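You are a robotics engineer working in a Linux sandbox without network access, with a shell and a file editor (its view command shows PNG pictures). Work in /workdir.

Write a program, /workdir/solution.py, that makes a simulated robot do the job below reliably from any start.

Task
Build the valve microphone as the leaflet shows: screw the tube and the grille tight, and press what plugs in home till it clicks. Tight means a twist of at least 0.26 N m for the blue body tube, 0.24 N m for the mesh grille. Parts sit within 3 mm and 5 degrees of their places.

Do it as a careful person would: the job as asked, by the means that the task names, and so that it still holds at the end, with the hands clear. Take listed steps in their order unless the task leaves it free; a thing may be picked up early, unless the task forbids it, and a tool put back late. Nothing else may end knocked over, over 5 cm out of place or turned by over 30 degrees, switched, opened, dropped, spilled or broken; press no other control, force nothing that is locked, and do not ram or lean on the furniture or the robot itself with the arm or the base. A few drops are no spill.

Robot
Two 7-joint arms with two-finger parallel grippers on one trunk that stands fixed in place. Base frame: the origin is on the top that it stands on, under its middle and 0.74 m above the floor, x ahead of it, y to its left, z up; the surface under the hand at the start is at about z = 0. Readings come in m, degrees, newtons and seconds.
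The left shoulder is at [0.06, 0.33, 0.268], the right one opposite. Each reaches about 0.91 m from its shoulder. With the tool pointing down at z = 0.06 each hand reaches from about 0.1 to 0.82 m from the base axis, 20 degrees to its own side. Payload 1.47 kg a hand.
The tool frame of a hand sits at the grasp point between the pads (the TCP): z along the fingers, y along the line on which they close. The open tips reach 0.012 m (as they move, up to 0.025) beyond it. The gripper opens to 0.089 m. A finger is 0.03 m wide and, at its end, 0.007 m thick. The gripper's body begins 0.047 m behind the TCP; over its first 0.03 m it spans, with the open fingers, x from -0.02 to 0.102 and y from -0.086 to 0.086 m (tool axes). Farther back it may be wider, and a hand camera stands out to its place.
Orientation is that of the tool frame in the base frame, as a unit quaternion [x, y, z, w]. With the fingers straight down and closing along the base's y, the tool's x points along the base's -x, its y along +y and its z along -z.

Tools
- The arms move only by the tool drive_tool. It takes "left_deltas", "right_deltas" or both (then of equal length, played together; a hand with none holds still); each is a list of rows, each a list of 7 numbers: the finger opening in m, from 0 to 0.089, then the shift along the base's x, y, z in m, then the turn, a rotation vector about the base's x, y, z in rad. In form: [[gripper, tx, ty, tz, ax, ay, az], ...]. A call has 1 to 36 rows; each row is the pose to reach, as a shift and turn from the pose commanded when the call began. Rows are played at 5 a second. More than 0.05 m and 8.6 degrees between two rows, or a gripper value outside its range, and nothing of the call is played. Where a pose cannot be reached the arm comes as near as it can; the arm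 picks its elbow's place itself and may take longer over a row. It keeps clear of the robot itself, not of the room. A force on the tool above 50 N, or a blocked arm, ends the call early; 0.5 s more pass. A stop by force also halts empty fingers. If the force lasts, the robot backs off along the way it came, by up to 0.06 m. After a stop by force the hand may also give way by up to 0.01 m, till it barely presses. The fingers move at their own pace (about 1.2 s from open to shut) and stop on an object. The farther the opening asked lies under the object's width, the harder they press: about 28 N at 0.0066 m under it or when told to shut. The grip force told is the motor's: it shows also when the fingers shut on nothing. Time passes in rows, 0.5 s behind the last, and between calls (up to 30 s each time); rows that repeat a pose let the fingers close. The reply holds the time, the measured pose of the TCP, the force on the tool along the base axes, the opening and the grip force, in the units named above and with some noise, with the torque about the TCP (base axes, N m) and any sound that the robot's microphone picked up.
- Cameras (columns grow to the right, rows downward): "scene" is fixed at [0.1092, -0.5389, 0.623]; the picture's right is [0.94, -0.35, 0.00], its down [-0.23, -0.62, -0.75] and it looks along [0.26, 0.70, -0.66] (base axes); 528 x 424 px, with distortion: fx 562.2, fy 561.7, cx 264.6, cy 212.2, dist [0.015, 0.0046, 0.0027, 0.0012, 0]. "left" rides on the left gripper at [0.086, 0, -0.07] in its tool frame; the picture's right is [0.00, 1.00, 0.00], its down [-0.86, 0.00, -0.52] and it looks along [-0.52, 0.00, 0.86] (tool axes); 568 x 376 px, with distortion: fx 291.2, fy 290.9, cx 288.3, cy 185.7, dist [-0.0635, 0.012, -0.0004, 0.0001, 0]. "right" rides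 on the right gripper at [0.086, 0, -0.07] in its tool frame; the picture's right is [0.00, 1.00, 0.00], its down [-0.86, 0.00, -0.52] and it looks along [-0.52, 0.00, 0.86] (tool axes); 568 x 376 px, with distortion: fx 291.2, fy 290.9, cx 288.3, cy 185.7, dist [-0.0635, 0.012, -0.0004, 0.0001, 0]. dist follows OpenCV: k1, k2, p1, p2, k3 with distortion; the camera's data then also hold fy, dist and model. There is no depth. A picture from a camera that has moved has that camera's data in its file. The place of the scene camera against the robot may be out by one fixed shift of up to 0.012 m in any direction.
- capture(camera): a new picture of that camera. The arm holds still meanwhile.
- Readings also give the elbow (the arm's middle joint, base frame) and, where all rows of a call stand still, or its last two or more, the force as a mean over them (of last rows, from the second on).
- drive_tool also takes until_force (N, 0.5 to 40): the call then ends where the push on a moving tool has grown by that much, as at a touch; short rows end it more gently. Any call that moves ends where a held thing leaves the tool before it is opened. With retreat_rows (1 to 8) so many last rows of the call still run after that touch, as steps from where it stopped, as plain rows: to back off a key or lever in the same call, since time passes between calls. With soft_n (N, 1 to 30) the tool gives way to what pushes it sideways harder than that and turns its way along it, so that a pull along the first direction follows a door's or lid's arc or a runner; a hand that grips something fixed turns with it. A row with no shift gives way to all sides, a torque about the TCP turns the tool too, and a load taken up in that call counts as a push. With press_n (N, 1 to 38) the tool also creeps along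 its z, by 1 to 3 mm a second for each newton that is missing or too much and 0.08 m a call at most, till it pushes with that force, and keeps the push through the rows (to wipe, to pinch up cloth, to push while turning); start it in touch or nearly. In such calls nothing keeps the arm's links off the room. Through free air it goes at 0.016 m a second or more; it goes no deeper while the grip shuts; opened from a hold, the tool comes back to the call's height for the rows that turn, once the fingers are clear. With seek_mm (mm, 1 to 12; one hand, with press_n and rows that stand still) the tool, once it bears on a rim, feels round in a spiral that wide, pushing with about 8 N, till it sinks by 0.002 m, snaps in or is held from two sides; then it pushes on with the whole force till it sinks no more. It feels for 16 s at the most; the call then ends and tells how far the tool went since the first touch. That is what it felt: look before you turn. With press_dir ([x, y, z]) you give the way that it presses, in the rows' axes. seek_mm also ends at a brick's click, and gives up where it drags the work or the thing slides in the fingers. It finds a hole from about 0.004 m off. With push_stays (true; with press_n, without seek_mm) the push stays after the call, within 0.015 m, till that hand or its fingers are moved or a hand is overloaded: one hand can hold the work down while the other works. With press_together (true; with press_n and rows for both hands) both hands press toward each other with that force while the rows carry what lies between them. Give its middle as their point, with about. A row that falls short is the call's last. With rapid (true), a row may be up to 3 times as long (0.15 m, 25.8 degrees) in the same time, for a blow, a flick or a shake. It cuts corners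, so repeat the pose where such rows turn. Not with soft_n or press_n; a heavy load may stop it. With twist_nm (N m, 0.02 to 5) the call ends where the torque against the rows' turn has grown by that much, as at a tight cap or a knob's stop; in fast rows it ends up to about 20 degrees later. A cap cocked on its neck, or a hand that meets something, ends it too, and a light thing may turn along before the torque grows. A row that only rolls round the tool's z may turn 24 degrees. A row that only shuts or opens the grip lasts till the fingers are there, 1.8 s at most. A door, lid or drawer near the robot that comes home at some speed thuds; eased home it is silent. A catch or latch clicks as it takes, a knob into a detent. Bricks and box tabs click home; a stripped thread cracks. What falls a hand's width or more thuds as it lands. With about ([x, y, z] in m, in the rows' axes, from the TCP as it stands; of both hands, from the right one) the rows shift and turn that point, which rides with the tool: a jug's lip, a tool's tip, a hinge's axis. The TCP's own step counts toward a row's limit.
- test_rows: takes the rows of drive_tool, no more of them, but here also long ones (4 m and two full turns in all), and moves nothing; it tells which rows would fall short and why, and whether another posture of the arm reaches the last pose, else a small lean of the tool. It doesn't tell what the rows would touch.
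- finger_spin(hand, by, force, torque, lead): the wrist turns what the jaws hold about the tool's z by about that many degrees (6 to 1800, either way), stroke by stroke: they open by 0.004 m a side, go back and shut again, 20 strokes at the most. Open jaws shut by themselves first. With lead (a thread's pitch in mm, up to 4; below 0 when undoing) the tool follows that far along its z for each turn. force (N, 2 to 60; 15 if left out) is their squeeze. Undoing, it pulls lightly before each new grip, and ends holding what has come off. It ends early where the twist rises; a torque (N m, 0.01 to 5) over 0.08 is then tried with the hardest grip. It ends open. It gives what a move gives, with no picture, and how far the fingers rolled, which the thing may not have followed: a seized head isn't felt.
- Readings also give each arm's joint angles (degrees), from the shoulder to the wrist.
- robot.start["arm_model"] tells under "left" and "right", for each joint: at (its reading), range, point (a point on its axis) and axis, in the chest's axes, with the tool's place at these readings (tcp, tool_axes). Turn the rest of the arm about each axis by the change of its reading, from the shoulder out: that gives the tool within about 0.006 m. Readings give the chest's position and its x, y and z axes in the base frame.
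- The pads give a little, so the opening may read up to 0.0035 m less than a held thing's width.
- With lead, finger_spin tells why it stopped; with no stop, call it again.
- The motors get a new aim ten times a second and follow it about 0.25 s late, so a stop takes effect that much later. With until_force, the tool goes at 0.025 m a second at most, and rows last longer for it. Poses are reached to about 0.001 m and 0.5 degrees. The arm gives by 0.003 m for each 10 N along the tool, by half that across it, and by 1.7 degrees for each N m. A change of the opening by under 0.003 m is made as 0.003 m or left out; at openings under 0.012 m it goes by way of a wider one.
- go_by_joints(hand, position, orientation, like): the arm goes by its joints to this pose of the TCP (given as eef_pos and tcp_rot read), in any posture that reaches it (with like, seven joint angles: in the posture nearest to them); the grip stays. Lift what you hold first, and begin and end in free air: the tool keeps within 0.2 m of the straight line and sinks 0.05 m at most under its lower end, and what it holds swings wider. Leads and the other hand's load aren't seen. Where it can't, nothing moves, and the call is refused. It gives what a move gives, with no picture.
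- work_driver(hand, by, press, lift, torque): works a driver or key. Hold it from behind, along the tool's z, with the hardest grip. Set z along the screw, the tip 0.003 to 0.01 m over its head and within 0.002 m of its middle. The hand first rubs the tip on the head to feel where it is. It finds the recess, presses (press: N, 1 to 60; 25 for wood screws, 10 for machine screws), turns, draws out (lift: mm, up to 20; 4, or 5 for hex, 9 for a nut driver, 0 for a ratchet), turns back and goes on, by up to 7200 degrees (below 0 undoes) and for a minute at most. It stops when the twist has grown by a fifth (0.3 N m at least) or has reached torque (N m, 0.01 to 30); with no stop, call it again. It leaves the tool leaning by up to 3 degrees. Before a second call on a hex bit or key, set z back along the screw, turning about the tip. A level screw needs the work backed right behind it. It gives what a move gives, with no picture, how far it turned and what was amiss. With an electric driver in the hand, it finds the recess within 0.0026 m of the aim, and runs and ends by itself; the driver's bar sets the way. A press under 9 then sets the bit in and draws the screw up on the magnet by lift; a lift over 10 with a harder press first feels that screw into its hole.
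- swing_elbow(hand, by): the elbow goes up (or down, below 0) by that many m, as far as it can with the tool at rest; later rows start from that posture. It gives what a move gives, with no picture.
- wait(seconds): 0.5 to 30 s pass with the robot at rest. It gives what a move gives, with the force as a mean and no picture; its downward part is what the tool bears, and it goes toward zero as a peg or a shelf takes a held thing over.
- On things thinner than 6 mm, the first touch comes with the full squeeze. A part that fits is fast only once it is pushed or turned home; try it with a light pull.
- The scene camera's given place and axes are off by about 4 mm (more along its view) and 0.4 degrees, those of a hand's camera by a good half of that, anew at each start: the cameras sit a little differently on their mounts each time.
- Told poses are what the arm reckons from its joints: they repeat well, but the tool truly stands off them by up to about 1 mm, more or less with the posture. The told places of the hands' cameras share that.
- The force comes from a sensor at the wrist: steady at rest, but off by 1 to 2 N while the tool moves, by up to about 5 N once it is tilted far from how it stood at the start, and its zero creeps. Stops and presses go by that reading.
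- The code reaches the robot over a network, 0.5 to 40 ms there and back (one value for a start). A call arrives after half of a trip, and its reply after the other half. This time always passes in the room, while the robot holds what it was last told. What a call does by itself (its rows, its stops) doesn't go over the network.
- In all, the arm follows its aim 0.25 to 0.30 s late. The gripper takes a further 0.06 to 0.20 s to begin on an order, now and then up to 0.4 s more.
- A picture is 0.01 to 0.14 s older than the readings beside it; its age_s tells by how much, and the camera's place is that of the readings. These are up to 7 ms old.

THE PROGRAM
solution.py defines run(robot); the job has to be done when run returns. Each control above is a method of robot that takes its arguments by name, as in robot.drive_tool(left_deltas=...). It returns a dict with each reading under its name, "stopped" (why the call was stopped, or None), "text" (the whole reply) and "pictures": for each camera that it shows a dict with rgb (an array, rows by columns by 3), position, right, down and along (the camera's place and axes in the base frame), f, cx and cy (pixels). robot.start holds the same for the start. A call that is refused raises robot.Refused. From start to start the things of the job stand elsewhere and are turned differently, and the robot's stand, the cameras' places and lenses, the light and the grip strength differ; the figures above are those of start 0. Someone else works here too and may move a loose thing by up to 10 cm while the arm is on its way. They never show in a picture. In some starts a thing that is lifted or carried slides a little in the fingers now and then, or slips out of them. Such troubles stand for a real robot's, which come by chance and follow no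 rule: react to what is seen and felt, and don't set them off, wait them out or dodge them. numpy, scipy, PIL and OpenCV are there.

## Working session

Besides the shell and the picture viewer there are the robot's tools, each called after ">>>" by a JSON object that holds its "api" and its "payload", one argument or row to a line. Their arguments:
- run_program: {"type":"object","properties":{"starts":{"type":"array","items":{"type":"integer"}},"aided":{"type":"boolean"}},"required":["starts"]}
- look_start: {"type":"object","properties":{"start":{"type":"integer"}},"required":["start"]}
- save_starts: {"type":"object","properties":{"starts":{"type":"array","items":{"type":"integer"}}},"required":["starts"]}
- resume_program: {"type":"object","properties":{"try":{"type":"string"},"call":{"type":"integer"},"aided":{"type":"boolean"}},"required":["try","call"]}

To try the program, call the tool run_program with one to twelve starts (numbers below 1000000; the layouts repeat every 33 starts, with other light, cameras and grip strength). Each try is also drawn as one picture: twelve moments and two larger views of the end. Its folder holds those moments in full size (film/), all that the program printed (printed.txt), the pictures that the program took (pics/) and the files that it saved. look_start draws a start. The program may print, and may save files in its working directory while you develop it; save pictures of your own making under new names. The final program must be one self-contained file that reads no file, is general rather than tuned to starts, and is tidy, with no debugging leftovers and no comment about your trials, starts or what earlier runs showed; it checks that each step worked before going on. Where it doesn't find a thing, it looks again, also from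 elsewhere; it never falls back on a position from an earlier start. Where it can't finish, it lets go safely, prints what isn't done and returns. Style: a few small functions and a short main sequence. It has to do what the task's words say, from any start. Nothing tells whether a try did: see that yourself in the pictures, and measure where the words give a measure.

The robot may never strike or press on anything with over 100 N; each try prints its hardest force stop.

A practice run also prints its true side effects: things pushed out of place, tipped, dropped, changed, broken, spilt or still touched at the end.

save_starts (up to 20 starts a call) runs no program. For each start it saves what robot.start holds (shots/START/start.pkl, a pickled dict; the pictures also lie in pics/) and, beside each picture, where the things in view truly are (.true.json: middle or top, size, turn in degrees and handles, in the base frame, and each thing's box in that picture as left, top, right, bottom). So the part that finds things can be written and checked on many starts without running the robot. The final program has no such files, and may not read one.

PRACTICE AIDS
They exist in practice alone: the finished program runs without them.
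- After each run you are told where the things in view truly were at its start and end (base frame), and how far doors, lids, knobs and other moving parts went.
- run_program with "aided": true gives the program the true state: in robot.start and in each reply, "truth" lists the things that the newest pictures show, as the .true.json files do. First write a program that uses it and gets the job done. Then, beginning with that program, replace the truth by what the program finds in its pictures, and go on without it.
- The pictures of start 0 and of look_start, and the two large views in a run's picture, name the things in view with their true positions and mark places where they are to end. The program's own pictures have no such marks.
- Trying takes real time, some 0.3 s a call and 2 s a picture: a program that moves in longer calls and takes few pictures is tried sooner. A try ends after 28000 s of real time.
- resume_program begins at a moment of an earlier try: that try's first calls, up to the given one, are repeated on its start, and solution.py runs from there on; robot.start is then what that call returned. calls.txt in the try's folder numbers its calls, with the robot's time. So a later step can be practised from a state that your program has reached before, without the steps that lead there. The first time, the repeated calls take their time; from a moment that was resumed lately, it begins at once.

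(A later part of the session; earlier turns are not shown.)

```bash
cd /workdir && cat tr.py lg.sh lg.py t31.py t39.py t40.py devlib.py t24.py t25.py t26.py | head -230
```

```text
"""tr.py RUN [lines before] [regex] [max count] [width]: context before each trouble"""
import sys,re,glob
a=sys.argv[1:]+[None]*5
n=int(a[1] or 8); pat=a[2] or 'TROUBLE'; mx=int(a[3] or 9); w=int(a[4] or 170)
def tidy(l):
    l=re.sub(r' M=\[[^]]*\]| t=[\d.]+|drive_tool |_deltas|np\.float64|hand=|: the commanded.*|; the commanded.*|\(the readings[^)]*\)','',l); l=re.sub(r'(\d)\.(?=[\s\]])',r'\1',l); l=re.sub(r'\[\s+','[',l)
    return re.sub(r'\s+',' ',l)[:w]
for f in sorted(glob.glob(f'runs/{a[0]}*/log.txt')):
    L=[l for l in open(f).read().split('\n') if not re.search(r' capture | wait seconds=0.5|^fitting|MOVED (yel|cas|sta|grey)',l)]
    last=-1; c=0
    for i,l in enumerate(L):
        if re.search(pat,l) and c<mx:
            c+=1; print('-----',f.split('/')[1])
            for k in L[max(i-n,last+1):i+1]: print(tidy(k))
            last=i
#!/bin/bash
# lg.sh RUN [width] [from-regex] [max lines] [skip-regex]
python /workdir/lg.py "$@"
import sys,re,glob
run=sys.argv[1]; width=int(sys.argv[2]) if len(sys.argv)>2 else 200
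start=sys.argv[3] if len(sys.argv)>3 else '.'; most=int(sys.argv[4]) if len(sys.argv)>4 else 40
skip=sys.argv[5] if len(sys.argv)>5 else 'found|route|choices|fitting|vantage|seat |== CH'
on=False;n=0
for l in open(glob.glob(f'/workdir/runs/{run}*/log.txt')[0]):
    l=re.sub(r'stops so far: \d+, the hardest at \d+ N( \| )?','',l).rstrip()
    l=re.sub(r'( \| )?hardest press of base[^|]*','',l).rstrip()
    l=re.sub(r'( \| )?head pan, tilt: \[[^]]*\]','',l).rstrip()
    l=re.sub(r'[ |]+$','',l)
    on=on or re.search(start,l)
    if not on or re.match(skip,l): continue
    if l.startswith('  #') and (' capture ' in l or re.search(r'(g=[\d.]+|dq=\d+)$',l)): continue
    l=re.sub(r'_deltas=\d+x\[0. 0. 0. 0. 0. 0. 0.\]|press_dir=\[ 0  0 -1\] |drive_tool |; the commanded pose is now the measured one| M=\[[^]]*\]| t=[\d.]+','',l)
    l=re.sub(r'\s+',' ',l).replace('[ ','[').replace('. ',' ').replace('.]',']').replace('the force on the tool changed by as much as was asked','FORCE')
    print(l[:width]); n+=1
    if n>=most: break
from devlib import *
import sys
def last_view(run,n):
    return max(k for k in (int(f[-8:-4]) for f in glob.glob(f'runs/{run}*/view*.pkl')) if k<=n)
def sheet(items,cols=2,scale=1):
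    ims=[cv2.resize(rview(r,last_view(r,n)).raw[...,::-1],None,fx=scale,fy=scale) for r,n in items]
    while len(ims)%cols: ims.append(ims[0]*0)
    cv2.imwrite('v/a.png',np.vstack([np.hstack(ims[i:i+cols]) for i in range(0,len(ims),cols)]))
if __name__=='__main__':
    sheet([(a.split(':')[0],int(a.split(':')[1])) for a in sys.argv[1:]])
from t38 import *
from t37 import stock_views
def sheet(cases,out=300):
    ims=[]
    for run,name in cases:
        V,_=stock_views(run); T=pickle.load(open(f'runs/{run}/known.pkl','rb'))[name]; c=centre_of(name,T)
        v=min(V,key=lambda v:norm(v.pose[:2,3]-c[:2])+v.blind[v.indices(c[None])][0])
        im=crop(v,c,65,out); cv2.putText(im,run[-7:]+' '+name[:9]+f' {np.degrees(np.arccos(T[2,2])):.0f} r{np.degrees(np.arctan(T[2,1]/T[2,0])):.0f}',(2,14),0,0.5,(0,0,0),1); ims.append(im)
    ims+=[ims[0]*0]*(-len(ims)%5)
    cv2.imwrite('v/a.png',np.vstack([np.hstack(ims[k:k+5]) for k in range(0,len(ims),5)]))
if __name__=='__main__':
    P,C='circuit board','capsule'
    sheet([('031_start13',P),('031_start14',P),('029_start1',P),('029_start3',P),('031_start21',P),('031_start19',C),('029_start7',C),('029_start8',C),('031_start20',C),('031_start22',C),('031_start18','capacitor'),('031_start18','rubber ring'),('031_start15','grille'),('031_start13',C),('029_start9','capacitor')])
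from t38 import *
def whyfit(b,name,n=2):
    mic.RISKY=1e9
    gs=top_grasps(name); gs=list({(g.kind, *np.round(g.pose[:2, 1], 3)): g for g in gs[::-1]}.values())
    P=shift(z=FALLS.get(name, 0)) @ b.places["base"] @ seat_of(name) @ np.array([g.pose for g in gs]); O=np.array([np.clip(g.opening,g.width-0.004,g.width+0.007) for g in gs])
    print(name,(b.places['base'][:2,3]*1000).round(),np.degrees(np.arctan2(b.places['base'][1,0],b.places['base'][0,0])).round())
    for h in b.hands:
        c=b.effort(h,P,O,(0,0.02,0.06),[name],way=UP)
        for k in np.argsort(c)[:n]: print('  ',h.side,gs[k].kind,round(c[k],1),'x',P[k][:3,0].round(2),np.degrees(h.arm.solve(P[k][None])[0][0]).round(),why(b,h,P[k],O[k],[name],(0,0.02,0.06),UP))
    mic.RISKY=14
if __name__=='__main__':
  for run,name in (('031_start12','rubber ring'),('031_start20','tube'),('031_start19','post'),('031_start21','post')):
    whyfit(upto(bench_of(run),name),name)
import pickle,cv2,numpy as np,time,glob
from mic import *
from mont import mont
np.set_printoptions(precision=2,suppress=True,linewidth=200)
def toolpose(w,h):
    T=shift(*w[h+'_eef_pos']); T[:3,:3]=Rotation.from_quat(w[h+'_tcp_rot']).as_matrix(); return T
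def campose(p):
    T=shift(*p['position']); T[:3,:3]=Rotation.from_matrix(np.c_[p['right'],p['down'],p['along']]).as_matrix(); return T
def mkview(e,white=(1,1,1),mode='cam',mount=EYE):
    n,h,az,el,r=e; p=r['pictures'][h]; C=campose(p)
    if mode=='tool': C=toolpose(r['w'],h)@CAMERA
    w=r['w'][h+'_opening'] if 'w' in r else 0.0887
    v=View(p,C@mount,placed(fingers(w),C@inv(CAMERA)),white); v.raw=p['rgb']; v.hand=h; v.name=n; v.truth={t['name']:t for t in r.get('truth',[])}; v.tool=C@inv(CAMERA); v.opening=w
    return v
def overlay(v,shapes,T,out=380,half=None,centre=None,others=(),screen=None,gamma=0.8):
    s=Sight(v,shapes,inv(v.pose)@T,(v.fingers if screen is None else screen)+list(others),2)
    if len(s.at)<2: return np.zeros((out,out,3),np.uint8)
    u=(s.at.min(0)+s.at.max(0))/2 if centre is None else v.project(np.array([centre]))[0]
    half=half or (np.ptp(s.at,axis=0).max()*0.6+3); k=out/(2*half)
    M=np.array([[-k,0,out/2+k*u[0]],[0,-k,out/2+k*u[1]]])
    im=cv2.warpAffine(v.raw[...,::-1].copy(),M,(out,out),flags=cv2.INTER_CUBIC); im=(255*(im/255.)**gamma).astype(np.uint8)
    for p in s.at@M[:,:2].T+M[:,2]: cv2.circle(im,(int(p[0]*16),int(p[1]*16)),14,(0,255,0),-1,cv2.LINE_AA,4)
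    return im
TN={'transformer':'copper transformer','capacitor':'red capacitor','valve':'glass valve','circuit board':'circuit board','rubber ring':'rubber ring','tube':'blue body tube','brass ring':'brass ring','capsule':'gold capsule','grille':'mesh grille','post':'metal post','pop screen':'pop screen','base':'microphone base'}
MOUNTS=pickle.load(open('/workdir/mounts.pkl','rb'))
def views(run,idx=None):
    s=int(run.split('start')[1]); L=pickle.load(open(f'/workdir/runs/{run}/log.pkl','rb'))
    return [mkview(L[i],white=cast(s,L[i][1]),mount=nudge(EYE,MOUNTS[s,L[i][1]])) for i in (range(len(L)) if idx is None else idx)]
def extent(shapes):
    pts=np.concatenate([skin(s,0.001) for s in shapes]); return (pts.min(0)+pts.max(0))/2
def from_truth(name,t,shapes=None):
    shapes=shapes or SHAPES[name]; c=inv(shift(*extent(shapes))); out=[]
    for k in range(4):
        if t['tilt']<30 or t['tilt']>150: out.append(shift(*t['centre'])@turn('z',t['yaw']+90*k)@turn('y',t['tilt'])@c)
        else: out.append(shift(*t['centre'])@turn('z',t['yaw']+90*k)@turn('y',t['tilt'])@c)
    return out
def best_from_truth(name,V,shapes=None,doubt=(1,1,1,2,2,3)):
    t=[v.truth[TN[name]] for v in V if TN[name] in v.truth][0]; shapes=shapes or SHAPES[name]
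    res=[fit(shapes,T,V,doubt,reaches=(6,3,2)) for T in from_truth(name,t,shapes)]
    return max(res,key=lambda r:r[1].mean())

import functools
@functools.lru_cache(None)
def cast(s,h): return colour_cast(pickle.load(open(f'/workdir/shots/{s}/start.pkl','rb'))['pictures'][h])

BASE=SHAPES['base']; TN.update({'beige board':'beige parts board','purple board':'purple parts board'})

def rview(run,n):
    d=pickle.load(open(glob.glob(f'/workdir/runs/{run}*/view{n:04d}.pkl')[0],'rb'))
    pic=dict(rgb=d['rgb'],f=d['focal'][0],fy=d['focal'][1],cx=d['centre'][0],cy=d['centre'][1],dist=d['dist'])
    v=View(pic,d['pose'],placed(fingers(d['opening']),d['tool']),(1,1,1))
    v.rgb=d['rgb'].astype(np.float32)+0.5; v.colours=colours(v.rgb); v.raw=d['rgb']; v.d=d; v.truth=d['truth']; v.tool=d['tool']
    v.other=[Shape(*s) for s in d['other']]
    return v
def crop(v,centre,half,out=380,gamma=0.8):
    u=v.project(np.array([centre]))[0]; k=out/(2*half)
    M=np.array([[-k,0,out/2+k*u[0]],[0,-k,out/2+k*u[1]]])
    im=cv2.warpAffine(v.raw[...,::-1].copy(),M,(out,out),flags=cv2.INTER_CUBIC); return (255*(im/255.)**gamma).astype(np.uint8)
import re
def view_numbers(run,pattern):
    """numbers of the views taken just before notes that match"""
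    out=[];last=[]
    for l in open(glob.glob(f'/workdir/runs/{run}*/log.txt')[0]):
        m=re.match(r'  #(\d+) capture',l)
        if m: last=(last+[int(m.group(1))])[-3:]
        elif re.search(pattern,l): out.append((list(last),l.strip()))
    return out
from devlib import *
import sys
def load_state(run,n=None):
    fs=sorted(glob.glob(f'runs/{run}*/state*.pkl'),key=lambda f:int(re.search(r'state(\d+)',f).group(1)))
    f=[f for f in fs if n is None or int(re.search(r'state(\d+)',f).group(1))<=n][-1]
    st=pickle.load(open(f,'rb'))
    class R: start=st['start']
    b=Bench(R); b.places,b.fitted,b.clutter.bare=st['places'],st['fitted'],st['bare']; b.clutter.update([],b.shapes())
    for h,d in zip(b.hands,st['hands']): h.__dict__.update(d)
    return b
if __name__=='__main__':
    b=load_state('018_start5',130); h=b.hands[1]
    q=np.radians([3,23,-4,166,-102,-69,-87])
    B=h.arm.balls(q[None])[0]; tool,P,A=h.arm.chain(q[None])
    print((P[0]*1000).round(0)); print(A[0])
    for p in B:
        d={n:Solid(placed(SHAPES[n],T)).distance(p[None])[0] for n,T in b.poses().items()}
        n=min(d,key=d.get); print((p*1000).round(0),n,round(d[n]*1000))
from t24 import *
import mic
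def why(b,h,pose,opening,but,backs=(0,0.015,0.04,0.08),way=None):
    j,c=h.arm.solve(pose[None]); pts,m=cloud(round(opening/MM)); out=[f'strain {c[0]:.1f}']
    things={n:Solid(placed(SHAPES[n],T)).distance for n,T in b.poses().items() if n not in but}
    things.update(table=lambda p:p[...,2],clutter=b.clutter.distance,mast=Solid(MAST).distance)
    P=np.concatenate([apply(backed(pose,k,way),pts) for k in backs])+[0,0,0.0025]; M=np.tile(m,len(backs)); B=h.arm.balls(j)[0]
    for n,f in things.items():
        d=f(P); k=crowding(d[None],M)[0]; a=crowding(f(B)[None]-0.048,0.035)[0]
        if k>0.3: out.append(f'{n} {k:.1f} at {(pts[(d/M).argmin()%len(pts)]*1000).round()}')
        if a>0.3: out.append(f'{n}/arm {a:.1f}')
    return '; '.join(out)
def best_grasps(b,name,n=6):
    mic.RISKY=1e9
    T=b.places[name]; gs=top_grasps(name); P=T@np.array([g.pose for g in gs]); O=np.array([g.opening for g in gs]); ok=np.flatnonzero(P[:,2,2]<-0.4)
    for h in b.hands:
        c=b.effort(h,P[ok],O[ok],(0,0.015,0.04,0.08),[name]); seen=set()
        for k in ok[np.argsort(c)]:
            if gs[k].kind not in seen and len(seen)<n: seen.add(gs[k].kind); print(h.side,gs[k].kind,round(gs[k].cost,1),why(b,h,P[k],O[k],[name]))
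if __name__=='__main__':
    b=load_state('021')
    for n in ('transformer','capacitor','valve'): del b.places[n]
    print(b.places['circuit board']); best_grasps(b,'circuit board',4)
    v=rview('021',sorted(int(f[-8:-4]) for f in glob.glob('runs/021*/view*.pkl'))[4])
    im=v.raw[...,::-1].copy()
    cells=np.moveaxis(np.mgrid[:80,:180,:1],0,-1)[:,:,0]*0.01+[0,-0.9,0]
    for p in v.project(cells[b.clutter.depth>0]): cv2.circle(im,(int(p[0]),int(p[1])),1,(0,0,255),-1)
    cv2.imwrite('v/a.png',cv2.resize(im,None,fx=1.5,fy=1.5))
from t25 import *
def best(b,name,n=3):
    T=b.places[name]
    if name in SIDE_GRIPS and way_of(T)==1: T=frame(T[:3,3],T[:3,2],UP)
    way=way_of(T)*(name in SIDE_GRIPS)
    gs=(top_grasps,side_grasps,foot_grasps)[way](name)
    P=T@np.array([g.pose for g in gs]); O=np.array([g.opening for g in gs]); ok=np.flatnonzero(P[:,2,2]<-0.4)
    mic.RISKY=1e9
    print(name,(centre_of(name,T)*1000).round(),T[:3,2].round(2),len(ok))
    for h in b.hands:
        c=b.effort(h,P[ok],O[ok],(0,0.015,0.04,0.08),[name]); seen=set()
        for k in np.argsort(c)[:n]:
            g=gs[ok[k]]; print(' ',h.side,g.kind,round(g.cost,1),'eff',round(c[k],1),P[ok[k]][:3,2].round(2),why(b,h,P[ok[k]],O[ok[k]],[name]))
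    mic.RISKY=14
def centre_of(name,T):
    p=surface(name)[0]; return apply(T,((p.min(0)+p.max(0))/2)[None])[0]
if __name__=='__main__':
    for run,name in (('025_start1','valve'),('025_start7','circuit board'),('025_start8','capacitor'),('025_start9','capacitor')):
        b=load_state(run); best(b,name,2)
```

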